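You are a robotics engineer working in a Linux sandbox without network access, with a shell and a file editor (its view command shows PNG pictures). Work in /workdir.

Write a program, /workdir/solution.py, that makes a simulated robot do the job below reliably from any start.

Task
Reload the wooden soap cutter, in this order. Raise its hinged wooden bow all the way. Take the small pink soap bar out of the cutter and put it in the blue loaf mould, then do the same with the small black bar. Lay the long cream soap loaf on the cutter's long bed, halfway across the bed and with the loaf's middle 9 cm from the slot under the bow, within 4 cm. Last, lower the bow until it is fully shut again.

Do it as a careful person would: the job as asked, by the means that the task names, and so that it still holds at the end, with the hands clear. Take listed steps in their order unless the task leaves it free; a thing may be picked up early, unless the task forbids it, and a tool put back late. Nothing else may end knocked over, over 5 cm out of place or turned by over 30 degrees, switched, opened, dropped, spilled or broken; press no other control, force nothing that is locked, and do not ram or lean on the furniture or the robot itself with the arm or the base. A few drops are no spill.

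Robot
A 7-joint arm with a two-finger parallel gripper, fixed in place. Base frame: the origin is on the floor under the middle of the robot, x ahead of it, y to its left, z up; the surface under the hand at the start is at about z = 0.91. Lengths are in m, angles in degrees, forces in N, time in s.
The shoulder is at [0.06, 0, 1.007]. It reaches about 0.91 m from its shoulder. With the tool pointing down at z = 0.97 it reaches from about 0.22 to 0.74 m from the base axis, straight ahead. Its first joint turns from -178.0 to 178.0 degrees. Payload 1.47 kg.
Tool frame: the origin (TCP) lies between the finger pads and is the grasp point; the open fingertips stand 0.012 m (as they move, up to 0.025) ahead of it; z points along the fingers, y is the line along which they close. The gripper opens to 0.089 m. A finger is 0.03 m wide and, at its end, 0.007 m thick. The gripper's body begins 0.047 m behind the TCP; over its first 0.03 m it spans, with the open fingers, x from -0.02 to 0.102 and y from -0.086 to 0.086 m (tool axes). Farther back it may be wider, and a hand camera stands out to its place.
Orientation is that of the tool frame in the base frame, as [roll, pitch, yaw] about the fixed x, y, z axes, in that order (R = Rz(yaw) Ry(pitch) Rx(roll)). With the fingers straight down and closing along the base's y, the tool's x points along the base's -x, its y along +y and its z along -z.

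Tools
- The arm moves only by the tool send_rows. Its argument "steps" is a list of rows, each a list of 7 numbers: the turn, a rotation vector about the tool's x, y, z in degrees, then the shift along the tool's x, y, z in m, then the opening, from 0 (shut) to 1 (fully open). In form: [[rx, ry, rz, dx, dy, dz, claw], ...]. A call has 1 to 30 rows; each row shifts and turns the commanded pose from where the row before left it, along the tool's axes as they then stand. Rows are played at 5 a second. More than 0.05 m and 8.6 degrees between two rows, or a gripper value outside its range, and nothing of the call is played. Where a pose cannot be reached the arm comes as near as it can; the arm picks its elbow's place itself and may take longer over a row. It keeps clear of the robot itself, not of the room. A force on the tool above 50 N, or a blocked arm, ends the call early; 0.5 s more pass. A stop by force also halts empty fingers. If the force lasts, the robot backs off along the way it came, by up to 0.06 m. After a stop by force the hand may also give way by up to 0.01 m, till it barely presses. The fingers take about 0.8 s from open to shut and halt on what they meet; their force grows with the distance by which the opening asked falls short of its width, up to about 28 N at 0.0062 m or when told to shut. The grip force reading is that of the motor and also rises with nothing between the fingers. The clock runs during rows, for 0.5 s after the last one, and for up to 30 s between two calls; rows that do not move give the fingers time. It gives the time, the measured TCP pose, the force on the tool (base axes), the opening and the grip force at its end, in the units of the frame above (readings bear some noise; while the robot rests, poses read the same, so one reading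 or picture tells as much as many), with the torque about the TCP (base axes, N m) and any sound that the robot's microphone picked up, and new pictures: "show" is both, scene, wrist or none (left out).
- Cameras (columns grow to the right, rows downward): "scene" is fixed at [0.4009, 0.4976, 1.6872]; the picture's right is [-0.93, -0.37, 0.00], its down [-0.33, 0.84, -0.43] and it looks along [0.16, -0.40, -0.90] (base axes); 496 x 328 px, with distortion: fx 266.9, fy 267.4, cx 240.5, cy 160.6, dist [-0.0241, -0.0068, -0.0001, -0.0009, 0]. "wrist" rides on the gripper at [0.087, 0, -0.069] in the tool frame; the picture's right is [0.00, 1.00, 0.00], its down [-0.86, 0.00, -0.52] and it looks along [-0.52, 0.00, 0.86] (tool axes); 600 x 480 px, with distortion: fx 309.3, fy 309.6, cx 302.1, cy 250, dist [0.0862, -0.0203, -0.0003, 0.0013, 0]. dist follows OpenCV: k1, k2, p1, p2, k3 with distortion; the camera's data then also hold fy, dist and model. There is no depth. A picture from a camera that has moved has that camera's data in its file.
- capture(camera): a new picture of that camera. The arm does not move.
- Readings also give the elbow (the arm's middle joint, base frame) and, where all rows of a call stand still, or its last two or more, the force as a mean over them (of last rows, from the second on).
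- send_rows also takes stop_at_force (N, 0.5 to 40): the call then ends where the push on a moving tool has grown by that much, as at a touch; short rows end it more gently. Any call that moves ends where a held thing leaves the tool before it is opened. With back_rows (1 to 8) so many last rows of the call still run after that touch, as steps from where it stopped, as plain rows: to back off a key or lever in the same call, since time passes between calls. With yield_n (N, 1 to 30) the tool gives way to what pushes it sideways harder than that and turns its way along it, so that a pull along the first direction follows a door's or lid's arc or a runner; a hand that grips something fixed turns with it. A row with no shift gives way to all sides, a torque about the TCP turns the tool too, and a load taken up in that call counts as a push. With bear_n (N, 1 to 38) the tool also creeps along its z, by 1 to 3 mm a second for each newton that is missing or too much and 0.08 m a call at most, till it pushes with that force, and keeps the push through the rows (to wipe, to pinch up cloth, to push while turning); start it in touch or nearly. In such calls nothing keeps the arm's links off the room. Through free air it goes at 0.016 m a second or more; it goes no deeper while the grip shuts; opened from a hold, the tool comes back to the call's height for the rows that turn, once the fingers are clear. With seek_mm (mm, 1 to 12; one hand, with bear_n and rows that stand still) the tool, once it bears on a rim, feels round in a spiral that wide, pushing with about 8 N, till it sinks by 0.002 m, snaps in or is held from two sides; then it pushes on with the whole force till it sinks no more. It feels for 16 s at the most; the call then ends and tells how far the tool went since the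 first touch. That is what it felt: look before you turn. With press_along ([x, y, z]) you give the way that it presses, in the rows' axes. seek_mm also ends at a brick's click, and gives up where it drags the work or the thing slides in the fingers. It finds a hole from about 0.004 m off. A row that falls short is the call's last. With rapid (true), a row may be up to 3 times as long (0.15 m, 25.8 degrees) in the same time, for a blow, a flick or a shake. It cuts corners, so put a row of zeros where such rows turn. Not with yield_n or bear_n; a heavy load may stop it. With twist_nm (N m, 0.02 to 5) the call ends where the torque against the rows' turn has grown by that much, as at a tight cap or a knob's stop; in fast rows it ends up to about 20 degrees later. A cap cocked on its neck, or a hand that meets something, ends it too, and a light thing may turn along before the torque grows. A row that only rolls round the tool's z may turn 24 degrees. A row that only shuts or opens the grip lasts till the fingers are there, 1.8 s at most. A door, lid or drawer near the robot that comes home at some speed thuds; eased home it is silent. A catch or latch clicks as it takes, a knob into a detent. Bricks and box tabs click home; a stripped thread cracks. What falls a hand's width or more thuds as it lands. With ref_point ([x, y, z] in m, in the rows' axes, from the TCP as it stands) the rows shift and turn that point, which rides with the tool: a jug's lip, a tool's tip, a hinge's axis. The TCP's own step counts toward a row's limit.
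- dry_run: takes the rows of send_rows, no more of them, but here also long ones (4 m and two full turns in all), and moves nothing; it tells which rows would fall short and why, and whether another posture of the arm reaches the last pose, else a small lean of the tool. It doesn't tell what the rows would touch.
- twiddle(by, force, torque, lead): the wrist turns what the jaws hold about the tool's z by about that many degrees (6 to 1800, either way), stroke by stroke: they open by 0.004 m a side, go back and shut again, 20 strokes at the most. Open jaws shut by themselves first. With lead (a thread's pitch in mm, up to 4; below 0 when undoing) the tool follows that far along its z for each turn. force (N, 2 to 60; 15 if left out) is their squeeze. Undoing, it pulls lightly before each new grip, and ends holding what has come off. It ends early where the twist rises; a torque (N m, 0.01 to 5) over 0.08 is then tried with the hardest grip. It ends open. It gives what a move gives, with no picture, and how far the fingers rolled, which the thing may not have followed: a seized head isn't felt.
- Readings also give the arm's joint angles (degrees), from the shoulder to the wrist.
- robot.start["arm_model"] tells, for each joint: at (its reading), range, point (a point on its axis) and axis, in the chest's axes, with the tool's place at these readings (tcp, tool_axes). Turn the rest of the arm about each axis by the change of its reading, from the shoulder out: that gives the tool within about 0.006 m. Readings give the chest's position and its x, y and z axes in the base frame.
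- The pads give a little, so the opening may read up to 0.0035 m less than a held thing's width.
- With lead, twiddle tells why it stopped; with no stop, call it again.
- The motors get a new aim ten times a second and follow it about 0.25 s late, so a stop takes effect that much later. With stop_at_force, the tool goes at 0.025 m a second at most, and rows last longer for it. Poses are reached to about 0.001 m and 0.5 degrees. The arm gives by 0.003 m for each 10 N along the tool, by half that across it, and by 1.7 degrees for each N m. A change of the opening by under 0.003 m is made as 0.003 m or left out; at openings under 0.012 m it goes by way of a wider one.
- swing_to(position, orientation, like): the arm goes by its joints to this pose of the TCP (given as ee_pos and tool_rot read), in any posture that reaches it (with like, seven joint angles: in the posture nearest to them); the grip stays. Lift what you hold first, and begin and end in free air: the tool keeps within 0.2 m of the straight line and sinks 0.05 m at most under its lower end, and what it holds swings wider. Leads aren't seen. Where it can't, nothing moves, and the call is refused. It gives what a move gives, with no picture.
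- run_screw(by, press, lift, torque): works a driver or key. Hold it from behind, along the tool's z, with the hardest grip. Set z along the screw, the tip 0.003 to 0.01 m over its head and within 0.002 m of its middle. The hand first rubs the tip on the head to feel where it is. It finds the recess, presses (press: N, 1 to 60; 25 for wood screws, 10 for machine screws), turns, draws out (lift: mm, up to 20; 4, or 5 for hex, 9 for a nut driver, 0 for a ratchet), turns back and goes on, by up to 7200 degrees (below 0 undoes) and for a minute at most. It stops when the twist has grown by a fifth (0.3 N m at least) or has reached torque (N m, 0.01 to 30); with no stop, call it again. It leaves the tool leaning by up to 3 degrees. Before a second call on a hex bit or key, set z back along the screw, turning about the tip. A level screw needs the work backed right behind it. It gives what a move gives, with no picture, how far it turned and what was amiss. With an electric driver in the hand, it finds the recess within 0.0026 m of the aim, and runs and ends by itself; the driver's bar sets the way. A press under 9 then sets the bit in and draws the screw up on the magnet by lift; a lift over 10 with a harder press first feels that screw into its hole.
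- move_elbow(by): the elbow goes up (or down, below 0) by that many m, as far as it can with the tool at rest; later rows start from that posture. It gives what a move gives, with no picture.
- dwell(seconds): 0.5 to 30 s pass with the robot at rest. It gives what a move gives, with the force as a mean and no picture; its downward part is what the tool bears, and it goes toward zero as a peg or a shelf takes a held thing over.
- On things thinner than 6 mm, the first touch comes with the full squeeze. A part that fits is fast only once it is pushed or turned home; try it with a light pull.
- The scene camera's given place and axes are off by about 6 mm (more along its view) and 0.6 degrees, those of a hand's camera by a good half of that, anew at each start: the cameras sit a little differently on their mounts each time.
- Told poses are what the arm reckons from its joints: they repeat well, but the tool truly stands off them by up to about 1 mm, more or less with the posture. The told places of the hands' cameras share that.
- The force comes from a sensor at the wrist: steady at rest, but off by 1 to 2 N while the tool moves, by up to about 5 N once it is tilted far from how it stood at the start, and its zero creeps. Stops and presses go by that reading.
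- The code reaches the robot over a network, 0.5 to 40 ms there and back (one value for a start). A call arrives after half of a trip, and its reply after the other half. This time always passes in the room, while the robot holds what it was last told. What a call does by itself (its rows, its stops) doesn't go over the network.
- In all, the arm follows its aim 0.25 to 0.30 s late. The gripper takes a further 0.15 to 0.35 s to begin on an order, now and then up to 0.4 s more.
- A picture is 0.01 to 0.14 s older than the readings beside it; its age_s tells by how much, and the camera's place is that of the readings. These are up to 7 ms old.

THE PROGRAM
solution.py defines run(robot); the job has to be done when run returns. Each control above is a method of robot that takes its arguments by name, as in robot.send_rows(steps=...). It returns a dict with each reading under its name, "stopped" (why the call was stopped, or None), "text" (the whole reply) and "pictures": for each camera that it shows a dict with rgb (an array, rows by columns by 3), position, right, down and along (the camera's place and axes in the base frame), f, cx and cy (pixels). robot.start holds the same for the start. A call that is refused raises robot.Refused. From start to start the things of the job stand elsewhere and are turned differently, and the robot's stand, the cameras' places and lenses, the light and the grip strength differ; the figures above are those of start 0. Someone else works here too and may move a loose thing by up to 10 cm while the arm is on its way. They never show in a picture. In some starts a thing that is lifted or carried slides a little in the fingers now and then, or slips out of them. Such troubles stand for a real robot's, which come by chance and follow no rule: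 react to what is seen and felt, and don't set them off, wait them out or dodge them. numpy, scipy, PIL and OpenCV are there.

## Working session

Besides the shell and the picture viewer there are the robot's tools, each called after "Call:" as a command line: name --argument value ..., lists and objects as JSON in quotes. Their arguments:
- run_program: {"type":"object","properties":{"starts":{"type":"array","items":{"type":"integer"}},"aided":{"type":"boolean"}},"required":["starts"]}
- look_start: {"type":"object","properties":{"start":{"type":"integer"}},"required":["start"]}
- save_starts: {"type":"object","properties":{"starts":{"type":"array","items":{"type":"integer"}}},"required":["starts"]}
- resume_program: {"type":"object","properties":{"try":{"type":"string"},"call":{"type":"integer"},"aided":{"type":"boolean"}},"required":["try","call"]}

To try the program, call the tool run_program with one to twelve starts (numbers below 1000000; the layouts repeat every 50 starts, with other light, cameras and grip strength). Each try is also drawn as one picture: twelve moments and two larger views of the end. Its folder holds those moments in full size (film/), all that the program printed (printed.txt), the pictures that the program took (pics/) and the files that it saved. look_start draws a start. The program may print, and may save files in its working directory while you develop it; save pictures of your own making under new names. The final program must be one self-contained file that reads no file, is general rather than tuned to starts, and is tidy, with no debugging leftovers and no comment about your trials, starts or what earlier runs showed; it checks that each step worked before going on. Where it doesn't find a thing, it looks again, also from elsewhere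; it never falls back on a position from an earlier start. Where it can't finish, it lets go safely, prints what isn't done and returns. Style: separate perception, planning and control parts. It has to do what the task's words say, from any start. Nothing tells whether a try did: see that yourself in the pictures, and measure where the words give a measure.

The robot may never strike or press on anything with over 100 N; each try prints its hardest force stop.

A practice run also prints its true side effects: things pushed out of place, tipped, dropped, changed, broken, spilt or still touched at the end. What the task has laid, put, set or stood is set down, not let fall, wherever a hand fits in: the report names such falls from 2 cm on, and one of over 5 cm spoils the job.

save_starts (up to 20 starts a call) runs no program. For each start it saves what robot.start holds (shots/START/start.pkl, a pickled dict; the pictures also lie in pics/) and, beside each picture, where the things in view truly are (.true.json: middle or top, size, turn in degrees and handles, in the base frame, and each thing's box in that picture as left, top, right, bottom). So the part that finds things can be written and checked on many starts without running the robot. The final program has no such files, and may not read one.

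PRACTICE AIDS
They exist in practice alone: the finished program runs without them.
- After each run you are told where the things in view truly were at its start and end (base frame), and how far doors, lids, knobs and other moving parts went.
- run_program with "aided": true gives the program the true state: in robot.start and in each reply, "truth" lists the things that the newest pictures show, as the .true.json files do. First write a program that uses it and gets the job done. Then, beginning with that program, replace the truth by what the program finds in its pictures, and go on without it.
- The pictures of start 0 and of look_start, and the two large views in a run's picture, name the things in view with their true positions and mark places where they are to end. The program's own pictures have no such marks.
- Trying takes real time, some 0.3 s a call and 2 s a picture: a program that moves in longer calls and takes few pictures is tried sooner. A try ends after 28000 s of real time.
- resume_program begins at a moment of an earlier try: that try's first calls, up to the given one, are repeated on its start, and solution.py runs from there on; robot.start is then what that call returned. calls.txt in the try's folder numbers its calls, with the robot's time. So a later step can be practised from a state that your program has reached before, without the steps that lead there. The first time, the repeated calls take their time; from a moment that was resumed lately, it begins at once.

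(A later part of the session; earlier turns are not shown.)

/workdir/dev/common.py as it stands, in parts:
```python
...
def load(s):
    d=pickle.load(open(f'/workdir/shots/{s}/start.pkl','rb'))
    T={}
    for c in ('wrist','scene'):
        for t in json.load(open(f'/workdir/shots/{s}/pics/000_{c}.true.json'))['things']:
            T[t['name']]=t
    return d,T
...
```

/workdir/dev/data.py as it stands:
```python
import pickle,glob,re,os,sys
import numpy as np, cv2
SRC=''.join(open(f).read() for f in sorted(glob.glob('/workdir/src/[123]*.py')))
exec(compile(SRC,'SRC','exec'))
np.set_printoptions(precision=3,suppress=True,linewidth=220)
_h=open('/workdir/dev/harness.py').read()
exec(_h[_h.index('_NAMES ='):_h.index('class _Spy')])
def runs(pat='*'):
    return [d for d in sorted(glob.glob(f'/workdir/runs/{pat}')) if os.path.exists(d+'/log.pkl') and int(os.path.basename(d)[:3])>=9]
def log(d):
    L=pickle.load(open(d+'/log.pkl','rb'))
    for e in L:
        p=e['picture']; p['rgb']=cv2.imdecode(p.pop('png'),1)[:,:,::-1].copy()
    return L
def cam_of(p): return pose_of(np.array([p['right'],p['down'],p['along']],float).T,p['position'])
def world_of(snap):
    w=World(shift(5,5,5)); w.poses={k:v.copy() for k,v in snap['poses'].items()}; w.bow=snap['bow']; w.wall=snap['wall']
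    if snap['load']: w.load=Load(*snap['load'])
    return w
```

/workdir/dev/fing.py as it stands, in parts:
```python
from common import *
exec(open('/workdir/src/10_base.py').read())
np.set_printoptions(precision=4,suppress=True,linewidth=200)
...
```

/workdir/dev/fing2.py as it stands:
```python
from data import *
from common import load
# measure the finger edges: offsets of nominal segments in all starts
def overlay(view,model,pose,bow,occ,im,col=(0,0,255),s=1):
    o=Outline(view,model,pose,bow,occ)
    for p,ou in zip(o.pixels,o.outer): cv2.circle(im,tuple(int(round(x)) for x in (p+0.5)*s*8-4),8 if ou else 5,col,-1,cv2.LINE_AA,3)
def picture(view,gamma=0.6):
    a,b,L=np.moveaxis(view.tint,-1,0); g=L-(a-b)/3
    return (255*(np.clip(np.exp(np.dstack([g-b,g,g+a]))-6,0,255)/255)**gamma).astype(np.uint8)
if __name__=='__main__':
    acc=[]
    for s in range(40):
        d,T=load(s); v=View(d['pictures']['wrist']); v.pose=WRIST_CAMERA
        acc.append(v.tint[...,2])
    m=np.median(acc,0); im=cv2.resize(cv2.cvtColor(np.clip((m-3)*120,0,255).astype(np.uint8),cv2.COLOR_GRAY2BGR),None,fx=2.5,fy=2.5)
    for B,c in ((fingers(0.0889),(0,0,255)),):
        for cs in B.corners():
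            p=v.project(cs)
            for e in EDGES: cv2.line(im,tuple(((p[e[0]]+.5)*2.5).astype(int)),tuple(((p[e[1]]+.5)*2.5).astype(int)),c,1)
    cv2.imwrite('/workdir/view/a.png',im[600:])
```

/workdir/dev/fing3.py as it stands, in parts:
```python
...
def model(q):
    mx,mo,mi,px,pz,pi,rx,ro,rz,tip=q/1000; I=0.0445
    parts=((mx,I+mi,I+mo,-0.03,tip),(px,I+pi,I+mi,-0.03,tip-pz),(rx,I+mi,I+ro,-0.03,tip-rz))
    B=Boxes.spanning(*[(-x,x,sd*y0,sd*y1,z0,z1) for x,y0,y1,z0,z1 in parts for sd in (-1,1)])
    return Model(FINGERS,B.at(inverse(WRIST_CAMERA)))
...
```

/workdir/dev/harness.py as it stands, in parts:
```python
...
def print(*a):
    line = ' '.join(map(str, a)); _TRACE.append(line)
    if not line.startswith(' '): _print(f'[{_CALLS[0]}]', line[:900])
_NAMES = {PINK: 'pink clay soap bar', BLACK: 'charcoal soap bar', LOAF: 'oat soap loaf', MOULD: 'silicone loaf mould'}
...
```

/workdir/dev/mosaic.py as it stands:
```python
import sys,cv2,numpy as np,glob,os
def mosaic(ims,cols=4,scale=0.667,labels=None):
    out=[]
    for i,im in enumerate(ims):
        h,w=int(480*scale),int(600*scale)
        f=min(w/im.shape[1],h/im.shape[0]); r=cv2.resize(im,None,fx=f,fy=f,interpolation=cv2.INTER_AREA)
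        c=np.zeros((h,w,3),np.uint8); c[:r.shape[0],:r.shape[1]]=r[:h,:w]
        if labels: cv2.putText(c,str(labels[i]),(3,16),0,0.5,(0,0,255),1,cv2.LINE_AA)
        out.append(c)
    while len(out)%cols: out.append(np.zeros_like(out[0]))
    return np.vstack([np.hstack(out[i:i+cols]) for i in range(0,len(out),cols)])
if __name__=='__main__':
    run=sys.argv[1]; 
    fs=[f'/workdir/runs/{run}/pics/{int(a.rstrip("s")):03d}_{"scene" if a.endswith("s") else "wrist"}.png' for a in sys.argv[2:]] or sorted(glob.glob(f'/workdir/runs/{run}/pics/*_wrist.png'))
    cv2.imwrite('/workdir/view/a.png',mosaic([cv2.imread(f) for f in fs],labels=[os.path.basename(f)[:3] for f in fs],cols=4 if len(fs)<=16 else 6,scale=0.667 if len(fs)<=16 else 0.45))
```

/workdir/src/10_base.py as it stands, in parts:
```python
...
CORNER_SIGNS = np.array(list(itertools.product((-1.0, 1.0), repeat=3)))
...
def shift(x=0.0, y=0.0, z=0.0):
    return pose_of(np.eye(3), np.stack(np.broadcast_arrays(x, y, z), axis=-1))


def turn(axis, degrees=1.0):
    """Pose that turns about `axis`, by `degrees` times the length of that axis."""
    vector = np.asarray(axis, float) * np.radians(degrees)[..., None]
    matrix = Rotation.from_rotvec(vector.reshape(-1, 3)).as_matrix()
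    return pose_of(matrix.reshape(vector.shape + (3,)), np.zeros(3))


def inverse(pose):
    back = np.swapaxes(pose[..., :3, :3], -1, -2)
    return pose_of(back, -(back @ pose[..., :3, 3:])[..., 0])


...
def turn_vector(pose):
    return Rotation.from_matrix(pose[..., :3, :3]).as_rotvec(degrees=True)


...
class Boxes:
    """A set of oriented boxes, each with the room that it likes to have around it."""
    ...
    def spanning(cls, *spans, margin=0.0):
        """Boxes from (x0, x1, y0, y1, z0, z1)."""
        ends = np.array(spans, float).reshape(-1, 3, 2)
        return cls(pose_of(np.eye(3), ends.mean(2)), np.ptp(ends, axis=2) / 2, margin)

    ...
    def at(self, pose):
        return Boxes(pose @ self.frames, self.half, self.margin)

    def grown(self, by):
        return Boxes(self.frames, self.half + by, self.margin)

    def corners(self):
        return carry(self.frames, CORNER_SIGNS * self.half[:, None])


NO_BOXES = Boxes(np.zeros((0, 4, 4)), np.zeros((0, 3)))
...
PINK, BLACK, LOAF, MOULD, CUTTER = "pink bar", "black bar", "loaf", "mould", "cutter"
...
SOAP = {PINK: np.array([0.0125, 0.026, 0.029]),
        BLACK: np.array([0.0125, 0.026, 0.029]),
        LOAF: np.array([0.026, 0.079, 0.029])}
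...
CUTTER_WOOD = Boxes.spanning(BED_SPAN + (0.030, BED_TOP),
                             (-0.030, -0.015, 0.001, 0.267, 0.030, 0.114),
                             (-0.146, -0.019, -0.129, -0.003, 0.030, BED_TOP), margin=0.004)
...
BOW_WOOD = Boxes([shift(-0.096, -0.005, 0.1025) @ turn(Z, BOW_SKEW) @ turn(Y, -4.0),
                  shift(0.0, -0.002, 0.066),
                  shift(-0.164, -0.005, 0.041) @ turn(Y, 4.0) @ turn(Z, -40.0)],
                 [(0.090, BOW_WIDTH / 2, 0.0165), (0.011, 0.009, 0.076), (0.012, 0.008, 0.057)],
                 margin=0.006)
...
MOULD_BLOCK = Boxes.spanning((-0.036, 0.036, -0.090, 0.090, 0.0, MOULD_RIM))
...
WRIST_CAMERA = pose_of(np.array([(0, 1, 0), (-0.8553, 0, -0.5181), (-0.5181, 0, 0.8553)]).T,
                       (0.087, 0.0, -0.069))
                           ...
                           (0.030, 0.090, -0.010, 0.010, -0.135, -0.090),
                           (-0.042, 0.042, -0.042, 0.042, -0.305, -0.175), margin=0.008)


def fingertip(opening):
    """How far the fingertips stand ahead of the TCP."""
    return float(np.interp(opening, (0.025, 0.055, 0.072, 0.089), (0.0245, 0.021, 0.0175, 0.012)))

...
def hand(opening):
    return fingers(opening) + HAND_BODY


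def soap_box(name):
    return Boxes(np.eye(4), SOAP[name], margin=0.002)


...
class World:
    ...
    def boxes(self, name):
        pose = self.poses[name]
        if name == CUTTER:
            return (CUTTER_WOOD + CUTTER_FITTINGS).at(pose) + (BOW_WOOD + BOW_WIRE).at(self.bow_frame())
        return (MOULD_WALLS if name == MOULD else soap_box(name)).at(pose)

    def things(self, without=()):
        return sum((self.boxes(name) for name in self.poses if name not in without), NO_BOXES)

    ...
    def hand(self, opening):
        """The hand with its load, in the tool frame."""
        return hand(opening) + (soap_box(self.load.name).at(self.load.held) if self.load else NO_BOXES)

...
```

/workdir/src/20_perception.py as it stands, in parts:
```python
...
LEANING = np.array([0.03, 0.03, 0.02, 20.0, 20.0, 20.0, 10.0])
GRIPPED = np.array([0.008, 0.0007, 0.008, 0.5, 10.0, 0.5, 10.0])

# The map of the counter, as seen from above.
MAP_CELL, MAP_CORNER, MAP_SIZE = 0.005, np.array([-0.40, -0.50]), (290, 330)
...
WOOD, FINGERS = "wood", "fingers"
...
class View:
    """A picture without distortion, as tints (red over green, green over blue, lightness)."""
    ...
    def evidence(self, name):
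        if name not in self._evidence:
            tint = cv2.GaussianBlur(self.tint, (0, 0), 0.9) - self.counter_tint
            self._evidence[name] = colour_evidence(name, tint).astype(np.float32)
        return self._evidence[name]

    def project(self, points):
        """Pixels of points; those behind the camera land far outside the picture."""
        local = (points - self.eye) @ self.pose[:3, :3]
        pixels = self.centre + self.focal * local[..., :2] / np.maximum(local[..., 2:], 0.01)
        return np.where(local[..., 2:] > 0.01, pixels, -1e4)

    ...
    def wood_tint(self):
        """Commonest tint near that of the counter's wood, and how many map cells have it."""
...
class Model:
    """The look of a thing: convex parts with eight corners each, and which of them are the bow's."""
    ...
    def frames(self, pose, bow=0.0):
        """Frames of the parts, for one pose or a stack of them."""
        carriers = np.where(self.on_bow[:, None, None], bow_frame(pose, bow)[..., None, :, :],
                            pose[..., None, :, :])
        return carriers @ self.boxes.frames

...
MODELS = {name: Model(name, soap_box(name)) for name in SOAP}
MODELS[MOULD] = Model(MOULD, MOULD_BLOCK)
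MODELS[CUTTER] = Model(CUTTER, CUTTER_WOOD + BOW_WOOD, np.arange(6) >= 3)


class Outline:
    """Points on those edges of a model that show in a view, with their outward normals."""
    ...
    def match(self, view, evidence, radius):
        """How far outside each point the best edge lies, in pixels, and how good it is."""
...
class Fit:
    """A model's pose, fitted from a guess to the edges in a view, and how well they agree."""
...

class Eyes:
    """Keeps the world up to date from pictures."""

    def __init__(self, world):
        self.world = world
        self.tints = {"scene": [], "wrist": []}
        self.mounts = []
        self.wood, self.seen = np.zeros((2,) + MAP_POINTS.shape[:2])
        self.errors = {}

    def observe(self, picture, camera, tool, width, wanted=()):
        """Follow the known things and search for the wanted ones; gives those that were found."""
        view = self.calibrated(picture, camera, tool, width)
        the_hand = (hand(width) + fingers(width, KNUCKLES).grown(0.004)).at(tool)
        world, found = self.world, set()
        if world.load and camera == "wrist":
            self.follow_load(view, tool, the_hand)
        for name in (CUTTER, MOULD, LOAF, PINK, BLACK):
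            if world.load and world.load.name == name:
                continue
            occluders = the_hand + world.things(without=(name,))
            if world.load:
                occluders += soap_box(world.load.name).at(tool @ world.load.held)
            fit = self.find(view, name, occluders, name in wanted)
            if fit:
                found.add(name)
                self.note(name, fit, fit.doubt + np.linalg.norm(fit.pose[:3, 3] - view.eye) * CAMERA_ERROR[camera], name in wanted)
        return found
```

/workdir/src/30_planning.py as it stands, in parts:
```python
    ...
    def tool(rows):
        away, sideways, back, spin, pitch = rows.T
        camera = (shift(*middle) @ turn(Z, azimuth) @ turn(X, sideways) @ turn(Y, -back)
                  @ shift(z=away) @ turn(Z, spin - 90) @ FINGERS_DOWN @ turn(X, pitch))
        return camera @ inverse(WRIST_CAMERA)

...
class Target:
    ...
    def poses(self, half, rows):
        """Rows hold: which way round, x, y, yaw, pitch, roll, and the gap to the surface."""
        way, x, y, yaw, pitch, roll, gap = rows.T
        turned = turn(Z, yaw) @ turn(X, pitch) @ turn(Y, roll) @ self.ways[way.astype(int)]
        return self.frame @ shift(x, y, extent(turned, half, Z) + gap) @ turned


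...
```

```bash
cd /workdir && python3 - <<'EOF'
p='src/20_perception.py'; s=open(p).read()
s=s[:s.index('class Eyes:')].rstrip()+'\n'
s=s.replace('''MODELS[CUTTER] = Model(CUTTER, CUTTER_WOOD + BOW_WOOD, np.arange(6) >= 3)
''','''MODELS[CUTTER] = Model(CUTTER, CUTTER_WOOD + BOW_WOOD, np.arange(6) >= 3)
MODELS[FINGERS] = Model(FINGERS, OPEN_FINGERS.at(inverse(WRIST_CAMERA)))
''')
s=s.replace('''GRIPPED = np.array([0.008, 0.0007, 0.008, 0.5, 10.0, 0.5, 10.0])
''','''GRIPPED = np.array([0.008, 0.0007, 0.008, 0.5, 10.0, 0.5, 10.0])
MOUNTED = np.array([0.004, 0.004, 0.004, 0.3, 0.3, 0.3, 10.0])
''')
open(p,'w').write(s)
p='src/10_base.py'; s=open(p).read()
s=s.replace('''                           (-0.042, 0.042, -0.042, 0.042, -0.305, -0.175), margin=0.008)
''','''                           (-0.042, 0.042, -0.042, 0.042, -0.305, -0.175), margin=0.008)
OPEN_FINGERS = Boxes.spanning(*[(-x, x, side * y0, side * y1, -0.03, tip) for side in (-1, 1)
                                for x, y0, y1, tip in ((0.0138, 0.0452, 0.0457, 0.0112),
                                                       (0.0149, 0.0457, 0.0520, 0.0120),
                                                       (0.0115, 0.0457, 0.0571, 0.0020))])
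''')
open(p,'w').write(s)
EOF
cd dev && cat > cal.py <<'EOF'
from data import *
import time
out=[]
def occ_of(w,name,tool,width):
    o=hand(width).grown(0.002).at(tool)+w.things(without=(name,))
    if w.load: o=o+soap_box(w.load.name).at(tool@w.load.held)
    return o
if __name__=='__main__':
  for d in runs():
    L=[e for e in log(d) if e['camera']=='wrist']
    V=[View(e['picture']) for e in L]
    tn=[v.wood_tint() for v in V]; tint=np.median([t for t,n in tn if n>500],0)
    for v in V: v.counter_tint=tint
    told=[inverse(e['tool'])@v.pose for e,v in zip(L,V)]
    D=lambda m: np.r_[(m[:3,3]-WRIST_CAMERA[:3,3])*1000,turn_vector(m@inverse(WRIST_CAMERA))]
    print(d[-12:],'told',np.mean([D(m) for m in told],0),np.std([D(m) for m in told],0))
    M=[]
    for e,v in zip(L,V):
        if e['width']>0.088:
            v.pose=WRIST_CAMERA; f=Fit(v,MODELS[FINGERS],WRIST_CAMERA,0,NO_BOXES,MOUNTED,WRIST_CAMERA,radii=(20,12,7,4,3))
            M.append(WRIST_CAMERA@inverse(f.pose)@WRIST_CAMERA); print('     ',D(M[-1]),round(f.support,2),round(f.quality,2))
EOF
python3 cal.py 2>&1 | head -70
```

```text
s/009_start0 told [ 0.431 -0.039 -0.579 -0.05   0.083 -0.033] [0.289 0.317 0.21  0.039 0.054 0.03 ]
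      [-1.09  -0.409  1.455  0.099  0.016 -0.128] 0.81 0.87
      [-0.95  -0.364  1.548  0.072  0.019 -0.077] 0.85 0.9
      [-1.085 -0.366  1.706  0.079 -0.001 -0.095] 0.84 0.89
      [-1.039 -0.356  1.681  0.046  0.005 -0.111] 0.83 0.89
      [-0.964 -0.353  1.513  0.074  0.026 -0.078] 0.85 0.9
/010_start13 told [-0.173 -0.553 -0.699 -0.068  0.056 -0.006] [0.213 0.316 0.169 0.035 0.034 0.032]
      [ 4.143  2.617  0.982  0.143  0.073 -0.145] 0.77 0.85
      [ 4.267  2.557  1.082  0.15   0.071 -0.157] 0.75 0.83
      [ 4.197  2.707  0.819  0.09   0.067 -0.082] 0.8 0.87
      [ 4.173  2.658  0.925  0.09   0.063 -0.097] 0.63 0.75
      [ 4.246  2.574  1.071  0.144  0.071 -0.15 ] 0.78 0.85
s/010_start2 told [-0.693 -0.406 -0.982 -0.016  0.072  0.03 ] [0.35  0.196 0.174 0.028 0.028 0.03 ]
      [-1.039  4.005  5.879 -0.362  0.06   0.21 ] 0.85 0.9
      [-1.005  3.97   5.794 -0.351  0.062  0.196] 0.86 0.9
      [-0.965  4.018  5.881 -0.349  0.048  0.197] 0.84 0.89
      [-0.943  3.988  5.955 -0.349  0.045  0.175] 0.76 0.84
      [-0.981  3.957  5.775 -0.341  0.06   0.186] 0.85 0.9
/010_start25 told [-0.539 -0.298 -0.925  0.037 -0.028  0.069] [0.314 0.197 0.158 0.047 0.067 0.033]
      [ 3.674  2.168  3.206 -0.161  0.069  0.057] 0.84 0.89
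      [ 3.738  2.12   3.362 -0.117  0.077  0.037] 0.85 0.9
      [ 3.663  2.163  3.327 -0.107  0.08   0.028] 0.86 0.9
      [ 3.68   2.101  3.416 -0.15   0.066  0.023] 0.86 0.9
      [ 3.758  2.136  3.345 -0.13   0.076  0.047] 0.84 0.89
s/010_start3 told [ 0.386 -0.058 -0.553 -0.012  0.04   0.021] [0.373 0.387 0.259 0.041 0.033 0.029]
      [ 0.915  1.336  7.47   0.083  0.127 -0.093] 0.84 0.89
      [ 0.982  1.383  7.503  0.054  0.123 -0.075] 0.82 0.88
      [ 0.943  1.38   7.529  0.06   0.113 -0.056] 0.84 0.89
      [ 0.918  1.348  7.608  0.037  0.099 -0.073] 0.72 0.81
      [ 0.987  1.356  7.496  0.045  0.122 -0.075] 0.82 0.88
/010_start33 told [-0.38  -0.387 -0.913  0.021  0.067  0.016] [0.285 0.292 0.221 0.036 0.034 0.025]
      [ 4.597  0.469  2.505 -0.051  0.059  0.009] 0.84 0.89
      [ 4.669  0.435  2.615 -0.039  0.069 -0.016] 0.74 0.82
      [ 4.708  0.536  2.53   0.01   0.059 -0.036] 0.81 0.87
      [ 4.604  0.436  2.649 -0.037  0.055 -0.032] 0.85 0.9
      [ 4.662  0.417  2.604 -0.038  0.064 -0.032] 0.77 0.84
/010_start38 told [ 0.387 -0.422 -0.669  0.029 -0.015 -0.017] [0.306 0.502 0.306 0.051 0.057 0.037]
      [ 0.347  0.114  1.314 -0.099 -0.014  0.031] 0.86 0.9
      [ 0.395  0.188  1.253 -0.087 -0.011  0.055] 0.81 0.87
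      [ 0.306  0.221  1.273 -0.139  0.001  0.048] 0.74 0.83
      [ 0.376  0.228  1.442 -0.051  0.004 -0.011] 0.67 0.78
      [ 0.37   0.168  1.311 -0.067 -0.012  0.039] 0.82 0.88
s/010_start5 told [ 0.143 -0.465 -0.503 -0.03   0.154 -0.074] [0.219 0.252 0.181 0.052 0.062 0.03 ]
      [-1.303  2.48   5.196  0.092  0.036 -0.138] 0.85 0.9
      [-1.212  2.489  5.171  0.054  0.056 -0.097] 0.74 0.83
      [-1.295  2.536  5.242  0.081  0.023 -0.097] 0.84 0.89
      [-1.291  2.467  5.207  0.078  0.032 -0.136] 0.84 0.89
      [-1.227  2.469  5.188  0.048  0.057 -0.102] 0.74 0.83
s/010_start8 told [-0.066 -0.45  -0.733  0.067  0.088 -0.05 ] [0.268 0.424 0.164 0.049 0.042 0.028]
      [ 3.66  -1.112 -2.226 -0.199 -0.011  0.141] 0.73 0.82
      [ 3.8   -1.05  -2.284 -0.217 -0.018  0.173] 0.79 0.86
      [ 3.721 -1.298 -1.489 -0.055 -0.011  0.031] 0.57 0.71
      [ 3.701 -0.961 -2.218 -0.195 -0.013  0.152] 0.74 0.83
      [ 3.827 -1.073 -2.31  -0.209 -0.015  0.156] 0.79 0.86
s/011_start1 told [-0.224 -0.659 -0.804 -0.031  0.102 -0.016] [0.225 0.382 0.145 0.026 0.027 0.026]
      [ 0.673 -2.248  0.566  0.17   0.025 -0.04 ] 0.83 0.89
      [ 0.76  -2.208  0.563  0.13   0.016 -0.026] 0.81 0.87
      [ 0.676 -2.197  0.59   0.159  0.015 -0.044] 0.84 0.89
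      [ 0.703 -2.247  0.618  0.102  0.018 -0.043] 0.65 0.77
      [ 0.743 -2.215  0.583  0.125  0.02  -0.027] 0.8 0.86
      [ 1.009 -2.216  0.156  0.128  0.023 -0.033] 0.84 0.89
      [ 0.986 -2.205  0.164  0.126  0.026 -0.028] 0.84 0.89
      [ 1.001 -2.207  0.141  0.13   0.021 -0.033] 0.84 0.89
      [ 0.998 -2.205  0.149  0.128  0.024 -0.028] 0.84 0.89
/011_start10 told [ 0.078 -0.483 -0.602  0.012  0.014 -0.039] [0.201 0.273 0.179 0.028 0.025 0.029]
      [-2.979  2.866 -1.364 -0.153 -0.045  0.051] 0.79 0.86
      [-2.971  2.754 -1.222 -0.118 -0.044 -0.   ] 0.79 0.86
      [-3.077  2.807 -1.098 -0.139 -0.049  0.018] 0.76 0.84
      [-3.016  2.759 -1.014 -0.129 -0.04  -0.005] 0.64 0.76
      [-2.98   2.754 -1.199 -0.113 -0.041  0.001] 0.79 0.86
```

```bash
cd /workdir/dev && cat > cal2.py <<'EOF'
from data import *
import time,sys
from cal import occ_of
def prepared(d):
    L=[e for e in log(d) if e['camera']=='wrist']
    V=[View(e['picture']) for e in L]
    tn=[v.wood_tint() for v in V]; tint=np.median([t for t,n in tn if n>500],0)
    M=[]
    for e,v in zip(L,V):
        v.counter_tint=tint; v.told=v.pose
        if e['width']>0.088 and len(M)<4:
            v.pose=WRIST_CAMERA; f=Fit(v,MODELS[FINGERS],WRIST_CAMERA,0,NO_BOXES,MOUNTED,WRIST_CAMERA,radii=(20,12,7,4,3))
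            M.append(WRIST_CAMERA@inverse(f.pose)@WRIST_CAMERA)
    return L,V,M[1]
def true_world(e):
    w=world_of(e['after'])
    if MOULD in w.poses and _NAMES[MOULD] in e['all_truth']:
        w.poses[MOULD][2,3]=e['all_truth'][_NAMES[MOULD]]['centre'][2]-0.035
    return w
if __name__=='__main__':
  R=[]
  for d in runs():
    L,V,M=prepared(d)
    for e,v in zip(L,V):
        w=true_world(e); name=e['wanted']
        if not name or name not in w.poses: continue
        if name in SOAP and e['all_truth'][_NAMES[name]]['tilt']>3: continue
        r=[]
        for pose in (v.told,e['tool']@M,v.told@inverse(WRIST_CAMERA)@M):
            v.pose=pose
            f=Fit(v,MODELS[name],w.poses[name],w.bow,occ_of(w,name,e['tool'],e['width']),RESTING)
            r.append(np.r_[(inverse(e['tool'])[:3,:3]@(f.pose-w.poses[name])[:3,3])*1000,(inverse(w.poses[name])@f.pose)[:3,3]*1000,turn_vector(f.pose@inverse(w.poses[name]))[2],f.bow-w.bow,f.quality,f.share,f.doubt*1000])
        R.append((d[-11:],e['call'],name,e['who'],np.array(r)))
  pickle.dump(R,open('/tmp/R.pkl','wb'))
  for key in sorted({(r[2],r[3]) for r in R}):
    A=np.array([r[4] for r in R if (r[2],r[3])==key])
    print(key,len(A))
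    for k in range(3): print('    med',np.median(A[:,k],0).round(2),'\n      sd ',A[:,k].std(0).round(2),'minq',A[:,k,8].min().round(2))
EOF
time python3 cal2.py
```

```text
Traceback (most recent call last):
  File "/workdir/dev/cal2.py", line 25, in <module>
    w=true_world(e); name=e['wanted']
  File "/workdir/dev/cal2.py", line 17, in true_world
    if MOULD in w.poses and _NAMES[MOULD] in e['all_truth']:
                            ^^^^^^
NameError: name '_NAMES' is not defined

real	0m1.894s
user	0m1.474s
sys	0m0.286s
```

```bash
cd /workdir/dev && echo "__all__=[k for k in dir() if not k.startswith('__')]" >> data.py && time python3 cal2.py
```

```text
('black bar', 'inspect') 16
    med [ 0.37 -1.92  0.23 -0.13 -1.89 -0.03 -0.09  0.    0.95  1.    1.19] 
      sd  [3.01 2.14 1.45 2.97 2.4  0.06 0.32 0.   0.04 0.04 0.12] minq 0.81
    med [ 1.85  0.09  0.77 -1.86 -0.7  -0.05 -0.17  0.    0.95  1.    1.14] 
      sd  [0.73 0.77 0.24 0.77 0.79 0.02 0.23 0.   0.02 0.01 0.06] minq 0.86
    med [ 1.95 -0.41  0.74 -1.84 -0.89 -0.04 -0.11  0.    0.95  1.    1.11] 
      sd  [0.88 0.85 0.36 0.92 0.8  0.02 0.24 0.   0.02 0.01 0.05] minq 0.86
('black bar', 'pick_up') 16
    med [ 0.32 -1.95  0.03 -0.3  -1.95 -0.02  0.33  0.    0.74  1.    1.04] 
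      sd  [3.64 2.28 1.49 3.82 2.6  0.1  0.9  0.   0.13 0.02 0.13] minq 0.47
    med [ 1.94  0.11  0.36 -1.98 -0.04 -0.12  0.83  0.    0.81  1.    0.99] 
      sd  [0.81 0.71 0.37 0.79 0.79 0.09 0.99 0.   0.1  0.05 0.14] minq 0.61
    med [ 1.36 -0.35  0.22 -1.36 -0.44 -0.09  0.62  0.    0.81  1.    0.95] 
      sd  [0.8  0.7  0.4  0.89 0.72 0.1  0.82 0.   0.09 0.05 0.11] minq 0.62
('cutter', 'inspect') 125
    med [-0.35 -2.41 -0.03 -0.8   2.18 -0.15  0.44  0.15  0.79  0.95  1.16] 
      sd  [2.87 2.51 1.27 3.15 2.49 0.25 0.34 0.87 0.04 0.02 0.09] minq 0.7
    med [ 0.61 -1.19  0.62  0.59  1.48 -0.25  0.45 -0.02  0.79  0.96  1.13] 
      sd  [1.05 1.1  0.4  0.94 1.26 0.11 0.24 0.93 0.03 0.02 0.07] minq 0.69
    med [ 0.82 -1.76  0.68  0.58  1.91 -0.23  0.48  0.07  0.8   0.96  1.13] 
      sd  [1.27 1.17 0.53 1.26 1.25 0.13 0.23 0.89 0.04 0.02 0.07] minq 0.71
('cutter', 'set_down') 15
    med [-3.38 -2.52  0.02 -2.28 -3.36  0.03  0.11  0.91  0.72  0.12  3.93] 
      sd  [3.89 3.03 0.43 3.31 3.7  0.08 0.85 3.16 0.08 0.02 1.3 ] minq 0.51
    med [-0.28 -1.67  0.15 -1.69 -0.91 -0.18 -0.25  1.32  0.74  0.13  3.93] 
      sd  [4.31 1.5  0.82 1.   4.32 0.17 0.53 3.03 0.06 0.03 1.09] minq 0.56
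    med [-1.08 -1.54  0.04 -1.55 -1.07 -0.07 -0.22  1.28  0.74  0.13  4.03] 
      sd  [4.28 1.21 0.77 1.   4.3  0.15 0.49 3.15 0.07 0.03 1.1 ] minq 0.56
('cutter', 'stroke') 94
    med [-0.78 -2.78 -0.21 -0.85  2.78 -0.11  0.3   1.42  0.72  0.82  1.12] 
      sd  [3.45 2.44 1.87 3.92 2.42 0.31 0.46 2.32 0.08 0.06 0.22] minq 0.46
    med [ 0.46 -1.46  0.56  0.84  1.47 -0.2   0.36  0.33  0.73  0.82  1.1 ] 
      sd  [1.43 1.32 0.59 1.49 1.32 0.27 0.28 2.48 0.08 0.05 0.17] minq 0.48
    med [ 0.38 -1.99  0.55  0.63  2.04 -0.23  0.37  0.72  0.74  0.82  1.08] 
      sd  [1.45 1.29 0.67 1.55 1.28 0.25 0.29 2.38 0.08 0.05 0.18] minq 0.48
('loaf', 'inspect') 36
    med [ 0.94 -2.34  0.29  0.34 -0.13  0.12  0.1   0.    0.9   1.    1.04] 
      sd  [2.63 2.22 1.15 2.77 3.02 0.22 0.39 0.   0.08 0.03 0.1 ] minq 0.68
    med [ 1.48  0.12  0.47 -0.39  0.17  0.13 -0.14  0.    0.95  1.    0.88] 
      sd  [0.72 0.74 0.23 1.39 1.05 0.14 0.32 0.   0.03 0.02 0.1 ] minq 0.88
    med [ 1.47 -0.19  0.33 -0.64  0.16  0.23 -0.18  0.    0.95  1.    0.93] 
      sd  [0.92 0.83 0.33 1.51 1.25 0.11 0.33 0.   0.03 0.02 0.1 ] minq 0.87
('loaf', 'pick_up') 19
    med [ 0.9  -2.32 -0.02  1.57 -0.4   0.12 -0.1   0.    0.68  1.    0.83] 
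      sd  [2.36 2.5  0.76 2.72 2.42 0.7  0.69 0.   0.14 0.04 0.17] minq 0.53
    med [ 1.54  0.15  0.43  0.12  1.42 -0.37 -0.19  0.    0.93  1.    0.53] 
      sd  [0.71 0.5  0.28 0.5  1.82 0.27 0.35 0.   0.04 0.04 0.05] minq 0.8
    med [ 1.87  0.19  0.13 -0.22  0.9   0.03 -0.18  0.    0.92  1.    0.53] 
      sd  [0.7  0.68 0.34 0.7  1.93 0.29 0.37 0.   0.04 0.04 0.06] minq 0.79
('mould', 'inspect') 80
    med [ 0.44 -1.31 -0.03 -0.16  0.18  0.04 -0.13  0.    0.85  0.98  0.98] 
      sd  [2.7  2.88 1.39 2.95 3.21 0.48 0.38 0.   0.14 0.05 0.17] minq 0.48
    med [ 1.65 -0.    0.53  1.04 -0.38  0.17 -0.12  0.    0.89  1.    0.79] 
      sd  [0.65 0.72 0.26 1.29 1.19 0.25 0.3  0.   0.05 0.04 0.05] minq 0.8
    med [ 1.82 -0.38  0.18  0.78  0.07  0.44 -0.13  0.    0.89  1.    0.81] 
      sd  [0.82 0.89 0.39 1.47 1.32 0.21 0.3  0.   0.05 0.04 0.07] minq 0.8
('mould', 'set_down') 30
    med [-0.86 -0.96 -0.43 -0.52  1.99  0.   -0.07  0.    0.7   0.66  1.14] 
      sd  [2.61 2.99 3.61 2.97 4.6  0.29 0.52 0.   0.17 0.19  nan] minq 0.0
    med [ 0.65  0.17  0.43  0.39 -0.37  0.   -0.14  0.    0.81  0.67  0.93] 
      sd  [0.88 0.85 1.06 0.87 1.38 0.37 0.49 0.   0.12 0.16 0.61] minq 0.59
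    med [ 0.42 -0.15  0.05  0.24 -0.23  0.15 -0.13  0.    0.81  0.67  0.93] 
      sd  [1.02 1.02 1.3  0.93 1.71 0.31 0.56 0.   0.11 0.16 0.63] minq 0.6
('pink bar', 'inspect') 17
    med [-0.61 -1.51 -0.32  0.86 -1.27  0.06 -0.07  0.    0.94  1.    1.22] 
      sd  [2.54 1.96 1.43 2.96 2.   0.05 0.37 0.   0.06 0.   0.22] minq 0.73
    med [ 1.13 -0.09  0.59 -1.24 -0.27  0.09 -0.12  0.    0.95  1.    1.13] 
      sd  [0.63 0.6  0.26 0.66 0.57 0.01 0.21 0.   0.02 0.   0.09] minq 0.85
    med [ 1.3  -0.56  0.55 -1.36 -0.61  0.1  -0.1   0.    0.95  1.    1.14] 
      sd  [0.79 0.65 0.38 0.92 0.58 0.01 0.21 0.   0.02 0.   0.11] minq 0.84
('pink bar', 'pick_up') 17
    med [-0.83 -1.44 -0.39  0.69 -1.21  0.03 -0.04  0.    0.75  1.    1.02] 
      sd  [2.71 2.   1.83 2.97 2.7  0.11 0.66 0.   0.12 0.05 0.2 ] minq 0.62
    med [ 1.21  0.23  0.37 -0.66  0.25  0.24 -0.06  0.    0.91  1.    0.96] 
      sd  [0.79 0.62 0.45 0.82 1.15 0.1  0.24 0.   0.05 0.08 0.21] minq 0.76
    med [ 0.75 -0.02  0.35 -0.73  0.1   0.25 -0.04  0.    0.9   1.    1.  ] 
      sd  [0.81 0.57 0.43 0.9  0.94 0.07 0.19 0.   0.06 0.07 0.21] minq 0.75
numpy/_core/_methods.py:190: RuntimeWarning: invalid value encountered in subtract
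  x = asanyarray(arr - arrmean)

real	0m41.493s
user	0m34.331s
sys	0m2.907s
```

```bash
cd /workdir/dev && cat > show.py <<'EOF'
from cal2 import *
from fing2 import picture
from mosaic import mosaic
def draw(v,model,pose,bow,occ,s=1.5,im=None):
    if im is None: im=cv2.resize(picture(v),None,fx=s,fy=s,interpolation=cv2.INTER_CUBIC)
    o=Outline(v,model,pose,bow,occ)
    if not len(o.pixels): return im
    off,g=o.match(v,v.evidence(model.name),3)
    for p,ou,of,gg in zip(o.pixels,o.outer,off,g):
        col=(0,255,0) if gg>0.25 and abs(of)<1.8 else (0,0,255)
        cv2.circle(im,tuple(int(round(x)) for x in (p+0.5)*s*8-4),10 if ou else 6,col,-1,cv2.LINE_AA,3)
    return im
if __name__=='__main__':
    d=runs(sys.argv[1])[0]; L,V,M=prepared(d); ims=[]
    for i in map(int,sys.argv[3:]):
        e,v=L[i],V[i]; v.pose=shift()@e['tool']@shift(-0.0015)@M; w=true_world(e); name=sys.argv[2]
        ims.append(draw(v,MODELS[name],w.poses[name],w.bow,occ_of(w,name,e['tool'],e['width']),s=1.4))
    cv2.imwrite('/workdir/view/a.png',mosaic(ims,2,1.4))
EOF
python3 show.py 010_start2 cutter 1 5 7 8
```

```text
(no output)
```

View /workdir/view/a.png

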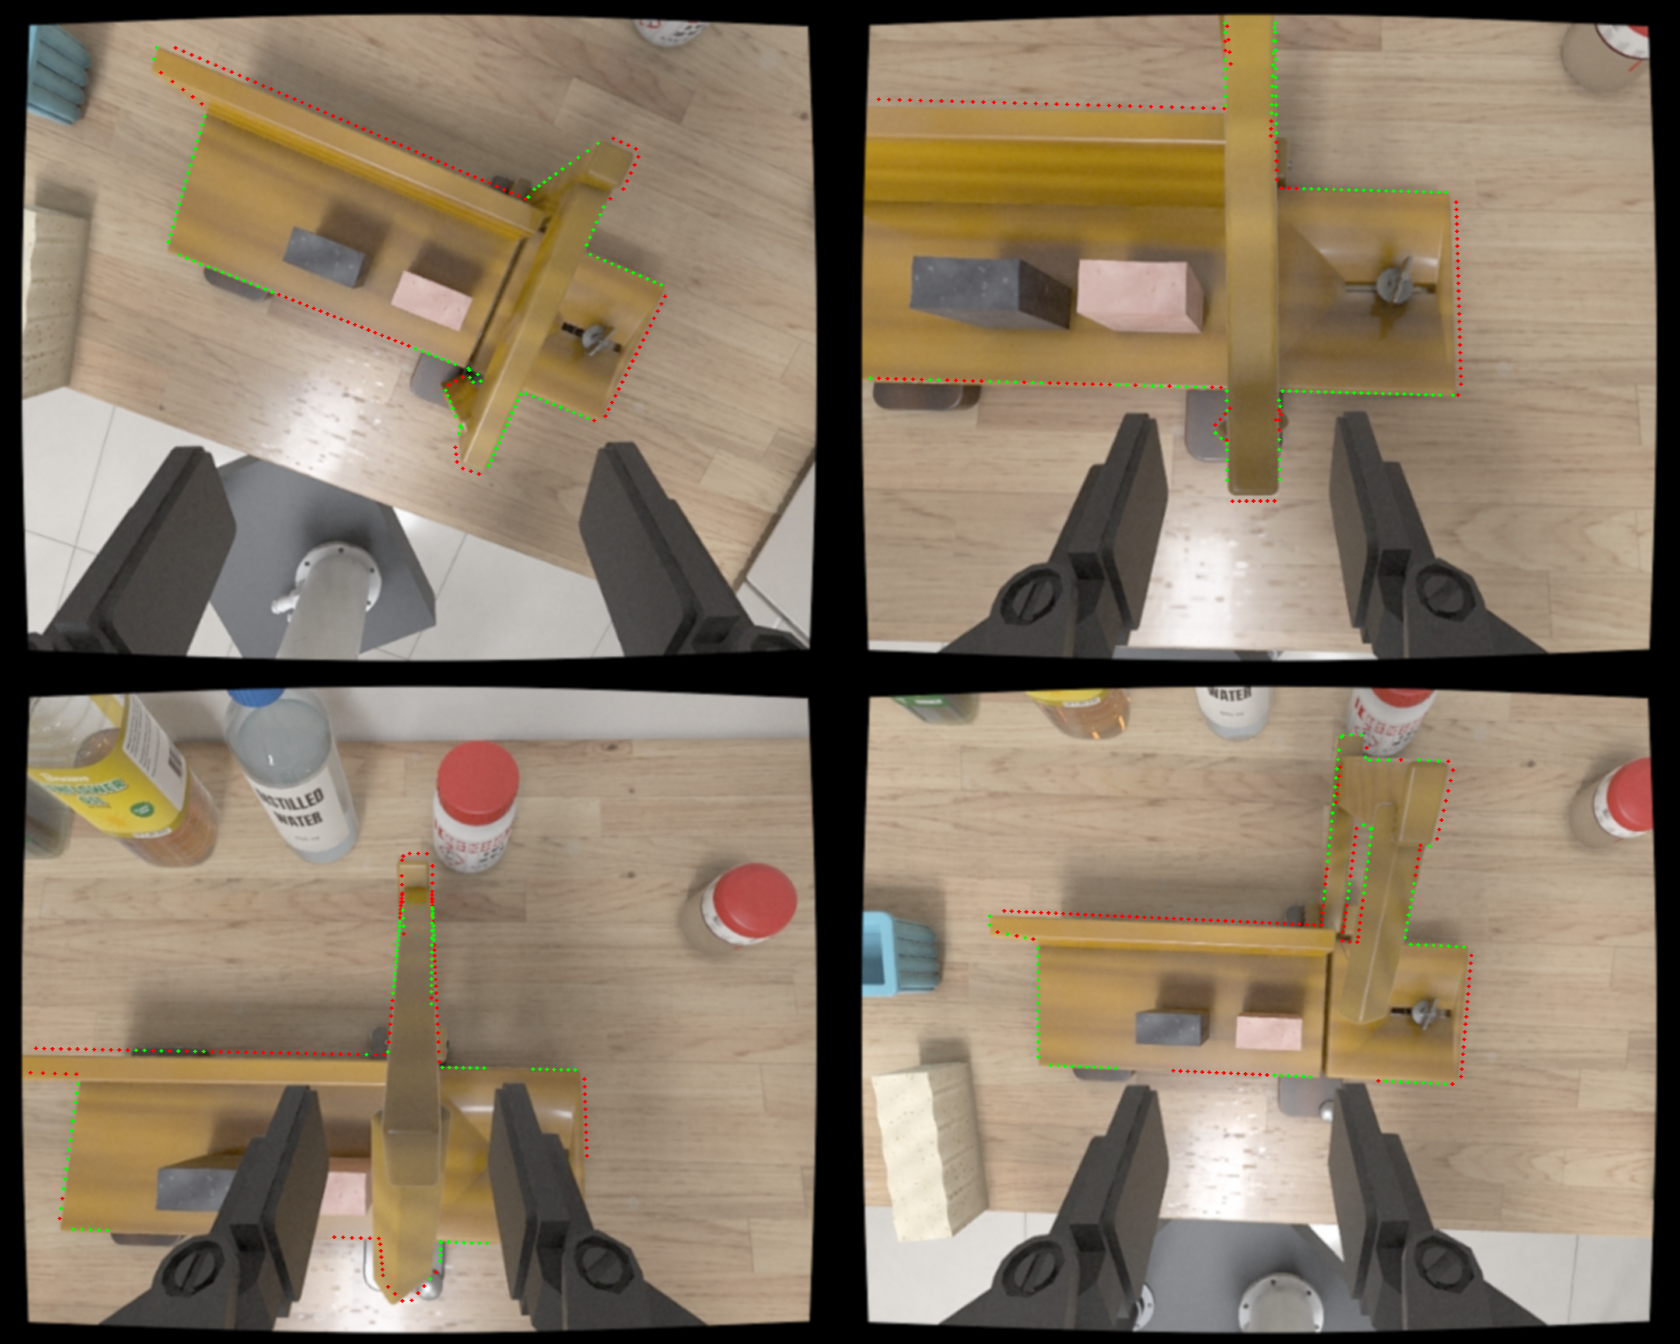

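```bash
cd /workdir/dev && cat > shape.py <<'EOF'
from cal2 import *
from scipy.optimize import least_squares
np.set_printoptions(precision=4,suppress=True,linewidth=220)
RUNS=[prepared(d) for d in runs()]
def finger_model(q):
    px,pi,pt,mx,mi,mo,mt,rx,ro,rt=q
    B=Boxes.spanning(*[(-x,x,sd*y0,sd*y1,-0.03,t) for sd in (-1,1) for x,y0,y1,t in ((px,pi,mi,pt),(mx,mi,mo,mt),(rx,mi,ro,rt))])
    return Model(FINGERS,B)
def cutter_model(q):
    B=CUTTER_WOOD+BOW_WOOD; q=q.reshape(6,9)
    return Model(CUTTER,Boxes(B.frames@shift(*q.T[:3])@turn(q[:,6:]*1000),B.half+q[:,3:6]),np.arange(6)>=3)
def mould_model(q):
    m=Model(MOULD,MOULD_BLOCK); c=CORNER_SIGNS.copy()
    c[1::2]*=(q[0],q[1],0); c[::2]*=(q[2],q[3],0); c[1::2,2]=q[4]-0.035; c[::2,2]=q[5]-0.035; m.own_corners=c[None]; return m
def soap_model(name): return lambda q: Model(name,Boxes(np.eye(4),q))
MAKE={FINGERS:finger_model,CUTTER:cutter_model,MOULD:mould_model,LOAF:soap_model(LOAF),PINK:soap_model(PINK),BLACK:soap_model(BLACK)}
Q0={FINGERS:np.array([.0138,.0452,.0112,.0149,.0457,.052,.012,.0115,.0571,.002]),CUTTER:np.zeros(54),MOULD:np.array([.036,.09,.034,.086,.07,0.0]),LOAF:SOAP[LOAF],PINK:SOAP[PINK],BLACK:SOAP[BLACK]}
Q={k:v.copy() for k,v in Q0.items()}
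PRI={k:np.full(len(v),0.002) for k,v in Q0.items()}
PRI[CUTTER]=np.tile([.004]*6+[.003]*3,6); PRI[CUTTER].reshape(6,9)[:3,6:]=0.0003; PRI[CUTTER].reshape(6,9)[[0,2],2]=0.0002;PRI[CUTTER].reshape(6,9)[[0,2],5]=0.0002
for k in SOAP: PRI[k][:]=0.0003
mounts=[M for L,V,M in RUNS]
obs=[]
for r,(L,V,M) in enumerate(RUNS):
    nf=0
    for e,v in zip(L,V):
        w=true_world(e)
        if e['width']>0.088 and nf<3: obs.append((r,e,v,FINGERS,e['tool'],0,NO_BOXES)); nf+=1
        name=e['wanted']
        if not name or name not in w.poses: continue
        if name!=CUTTER and e['all_truth'][_NAMES[name]]['tilt']>0: continue
        obs.append((r,e,v,name,w.poses[name],w.bow,occ_of(w,name,e['tool'],e['width'])))
names=list(Q); idx={}; n=0
for k in names: idx[k]=np.arange(n,n+len(Q[k])); n+=len(Q[k])
NG=n; N=n+6*len(RUNS)
for it,rad in enumerate((7,5,4,3,3,3)):
    H=np.zeros((N,N)); g=np.zeros(N); stat={k:[] for k in names}
    models={k:MAKE[k](Q[k]) for k in names}
    dm={k:[MAKE[k](Q[k]+1e-5*ee) for ee in np.eye(len(Q[k]))] for k in names}
    for r,e,v,name,pose,bow,occ in obs:
        v.pose=e['tool']@mounts[r]; o=Outline(v,models[name],pose,bow,occ)
        if len(o.pixels)<6: continue
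        off,good=o.match(v,v.evidence(name),rad)
        f=lambda m: ((v.project(o.weights@m.corners(pose,bow).reshape(-1,3))-o.pixels)*o.normal).sum(1)/1e-5
        J=[f(m) for m in dm[name]]
        for k in range(6):
            d=np.zeros(6); d[k]=1e-5; v.pose=e['tool']@mounts[r]@shift(*d[:3])@turn(d[3:]*1000); J.append(f(models[name]))
        J=np.array(J).T; wt=good/(1+(off/(rad/2))**2)**2/2.5**2*(0.3 if name==CUTTER else 1)
        ii=np.r_[idx[name],NG+6*r+np.arange(6)]
        H[np.ix_(ii,ii)]+=J.T*wt@J; g[ii]+=J.T*wt@off; stat[name].append(np.abs(off[good>0.2]))
    for k in names: H[idx[k],idx[k]]+=1/PRI[k]**2; g[idx[k]]+=(Q0[k]-Q[k])/PRI[k]**2
    H[np.arange(NG,N),np.arange(NG,N)]+=1/0.01**2
    st=np.linalg.solve(H,g)
    for k in names: Q[k]=Q[k]+st[idx[k]]
    for r in range(len(RUNS)): d=st[NG+6*r:NG+6*r+6]; mounts[r]=mounts[r]@shift(*d[:3])@turn(d[3:]*1000)
    print(it,{k:round(float(np.concatenate(s).mean()),2) for k,s in stat.items()},flush=True)
for k in names: print(k,Q[k].reshape(6,9)*1000 if k==CUTTER else Q[k]*1000)
D=np.array([np.r_[(m[:3,3]-WRIST_CAMERA[:3,3])*1000,turn_vector(m@inverse(WRIST_CAMERA))] for m in mounts]); print(D.mean(0),D.std(0))
m=MAKE[CUTTER](Q[CUTTER])
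for f,h in zip(m.boxes.frames,m.boxes.half): print(f[:3,3],h,'span',np.c_[f[:3,3]-h,f[:3,3]+h].ravel(),'ZYX',Rotation.from_matrix(f[:3,:3]).as_euler('ZYX',degrees=True).round(1))
pickle.dump((Q,mounts),open('/tmp/shape.pkl','wb'))
EOF
time python3 shape.py
```

```text
Traceback (most recent call last):
  File "/workdir/dev/shape.py", line 31, in <module>
    if name!=CUTTER and e['all_truth'][_NAMES[name]]['tilt']>0: continue
                                       ^^^^^^
NameError: name '_NAMES' is not defined

real	0m25.265s
user	0m15.819s
sys	0m5.083s
```

```bash
cd /workdir/dev && sed -i '1i from data import *' shape.py && time python3 shape.py
```

```text
0 {'fingers': 0.79, 'cutter': 2.0, 'mould': 1.98, 'loaf': 1.92, 'pink bar': 1.95, 'black bar': 2.48}
1 {'fingers': 0.92, 'cutter': 0.92, 'mould': 0.68, 'loaf': 0.8, 'pink bar': 0.68, 'black bar': 1.1}
2 {'fingers': 0.99, 'cutter': 0.81, 'mould': 0.58, 'loaf': 0.71, 'pink bar': 0.61, 'black bar': 0.88}
3 {'fingers': 0.79, 'cutter': 0.74, 'mould': 0.55, 'loaf': 0.68, 'pink bar': 0.57, 'black bar': 0.82}
4 {'fingers': 0.69, 'cutter': 0.74, 'mould': 0.54, 'loaf': 0.68, 'pink bar': 0.56, 'black bar': 0.82}
5 {'fingers': 0.67, 'cutter': 0.73, 'mould': 0.53, 'loaf': 0.68, 'pink bar': 0.56, 'black bar': 0.82}
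fingers [13.5196 44.2075  9.896  14.558  44.6544 52.8253 10.7009 14.4594 53.3654  0.7575]
cutter [[-0.1478 -0.3699 -0.0236  0.1358 -0.3214 -0.0194 -0.2391  0.0214 -0.0288]
 [-2.7779 -0.1708 -4.3737 -0.222  -0.8874  4.7099  0.1756 -0.1004  0.1611]
 [ 0.2278  1.5078 -0.2304 -0.4614 -2.1617 -0.1991  0.189   0.2345  0.1136]
 [10.0874  0.1996  0.8727  7.5113 -0.7685 -0.3334  0.8607 -1.1731  0.0627]
 [ 0.4136  1.492  -0.6459 -4.2368  0.9064 -0.4672  0.0419  0.432  -3.9588]
 [-1.7359  0.3023  1.9366 -0.1694  0.0946  2.336   3.2261  1.7152 -6.8454]]
mould [35.948  89.8186 32.0101 85.4828 69.4746 -0.4158]
loaf [25.8285 78.9795 28.8426]
pink bar [12.7905 26.0738 28.7116]
black bar [12.4923 25.6664 28.2491]
[-0.9773  0.6128  1.5602 -0.0575  0.0829 -0.0382] [2.1648 2.5066 3.2534 0.2698 0.2662 0.2573]
[-0.0876  0.1326  0.038 ] [0.0576 0.1327 0.008 ] span [-0.1453 -0.03   -0.      0.2653  0.03    0.046 ] ZYX [-0.   0.  -0.2]
[-0.0253  0.1338  0.0676] [0.0073 0.1321 0.0467] span [-0.0326 -0.018   0.0017  0.2659  0.0209  0.1143] ZYX [ 0.2 -0.1  0.2]
[-0.0823 -0.0645  0.0378] [0.063  0.0608 0.0078] span [-0.1453 -0.0192 -0.1253 -0.0037  0.03    0.0456] ZYX [0.1 0.2 0.2]
[-0.086  -0.0045  0.1041] [0.0975 0.0082 0.0162] span [-0.1835  0.0115 -0.0127  0.0038  0.0879  0.1202] ZYX [ 2.1 -5.2  0.9]
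[ 0.0004 -0.0005  0.0654] [0.0068 0.0099 0.0755] span [-0.0063  0.0072 -0.0104  0.0094 -0.0102  0.1409] ZYX [-4.   0.4  0. ]
[-0.165  -0.0037  0.043 ] [0.0118 0.0081 0.0593] span [-0.1768 -0.1532 -0.0117  0.0044 -0.0163  0.1023] ZYX [-47.    4.6   0.2]
real	0m49.453s
user	0m44.932s
sys	0m5.035s
```

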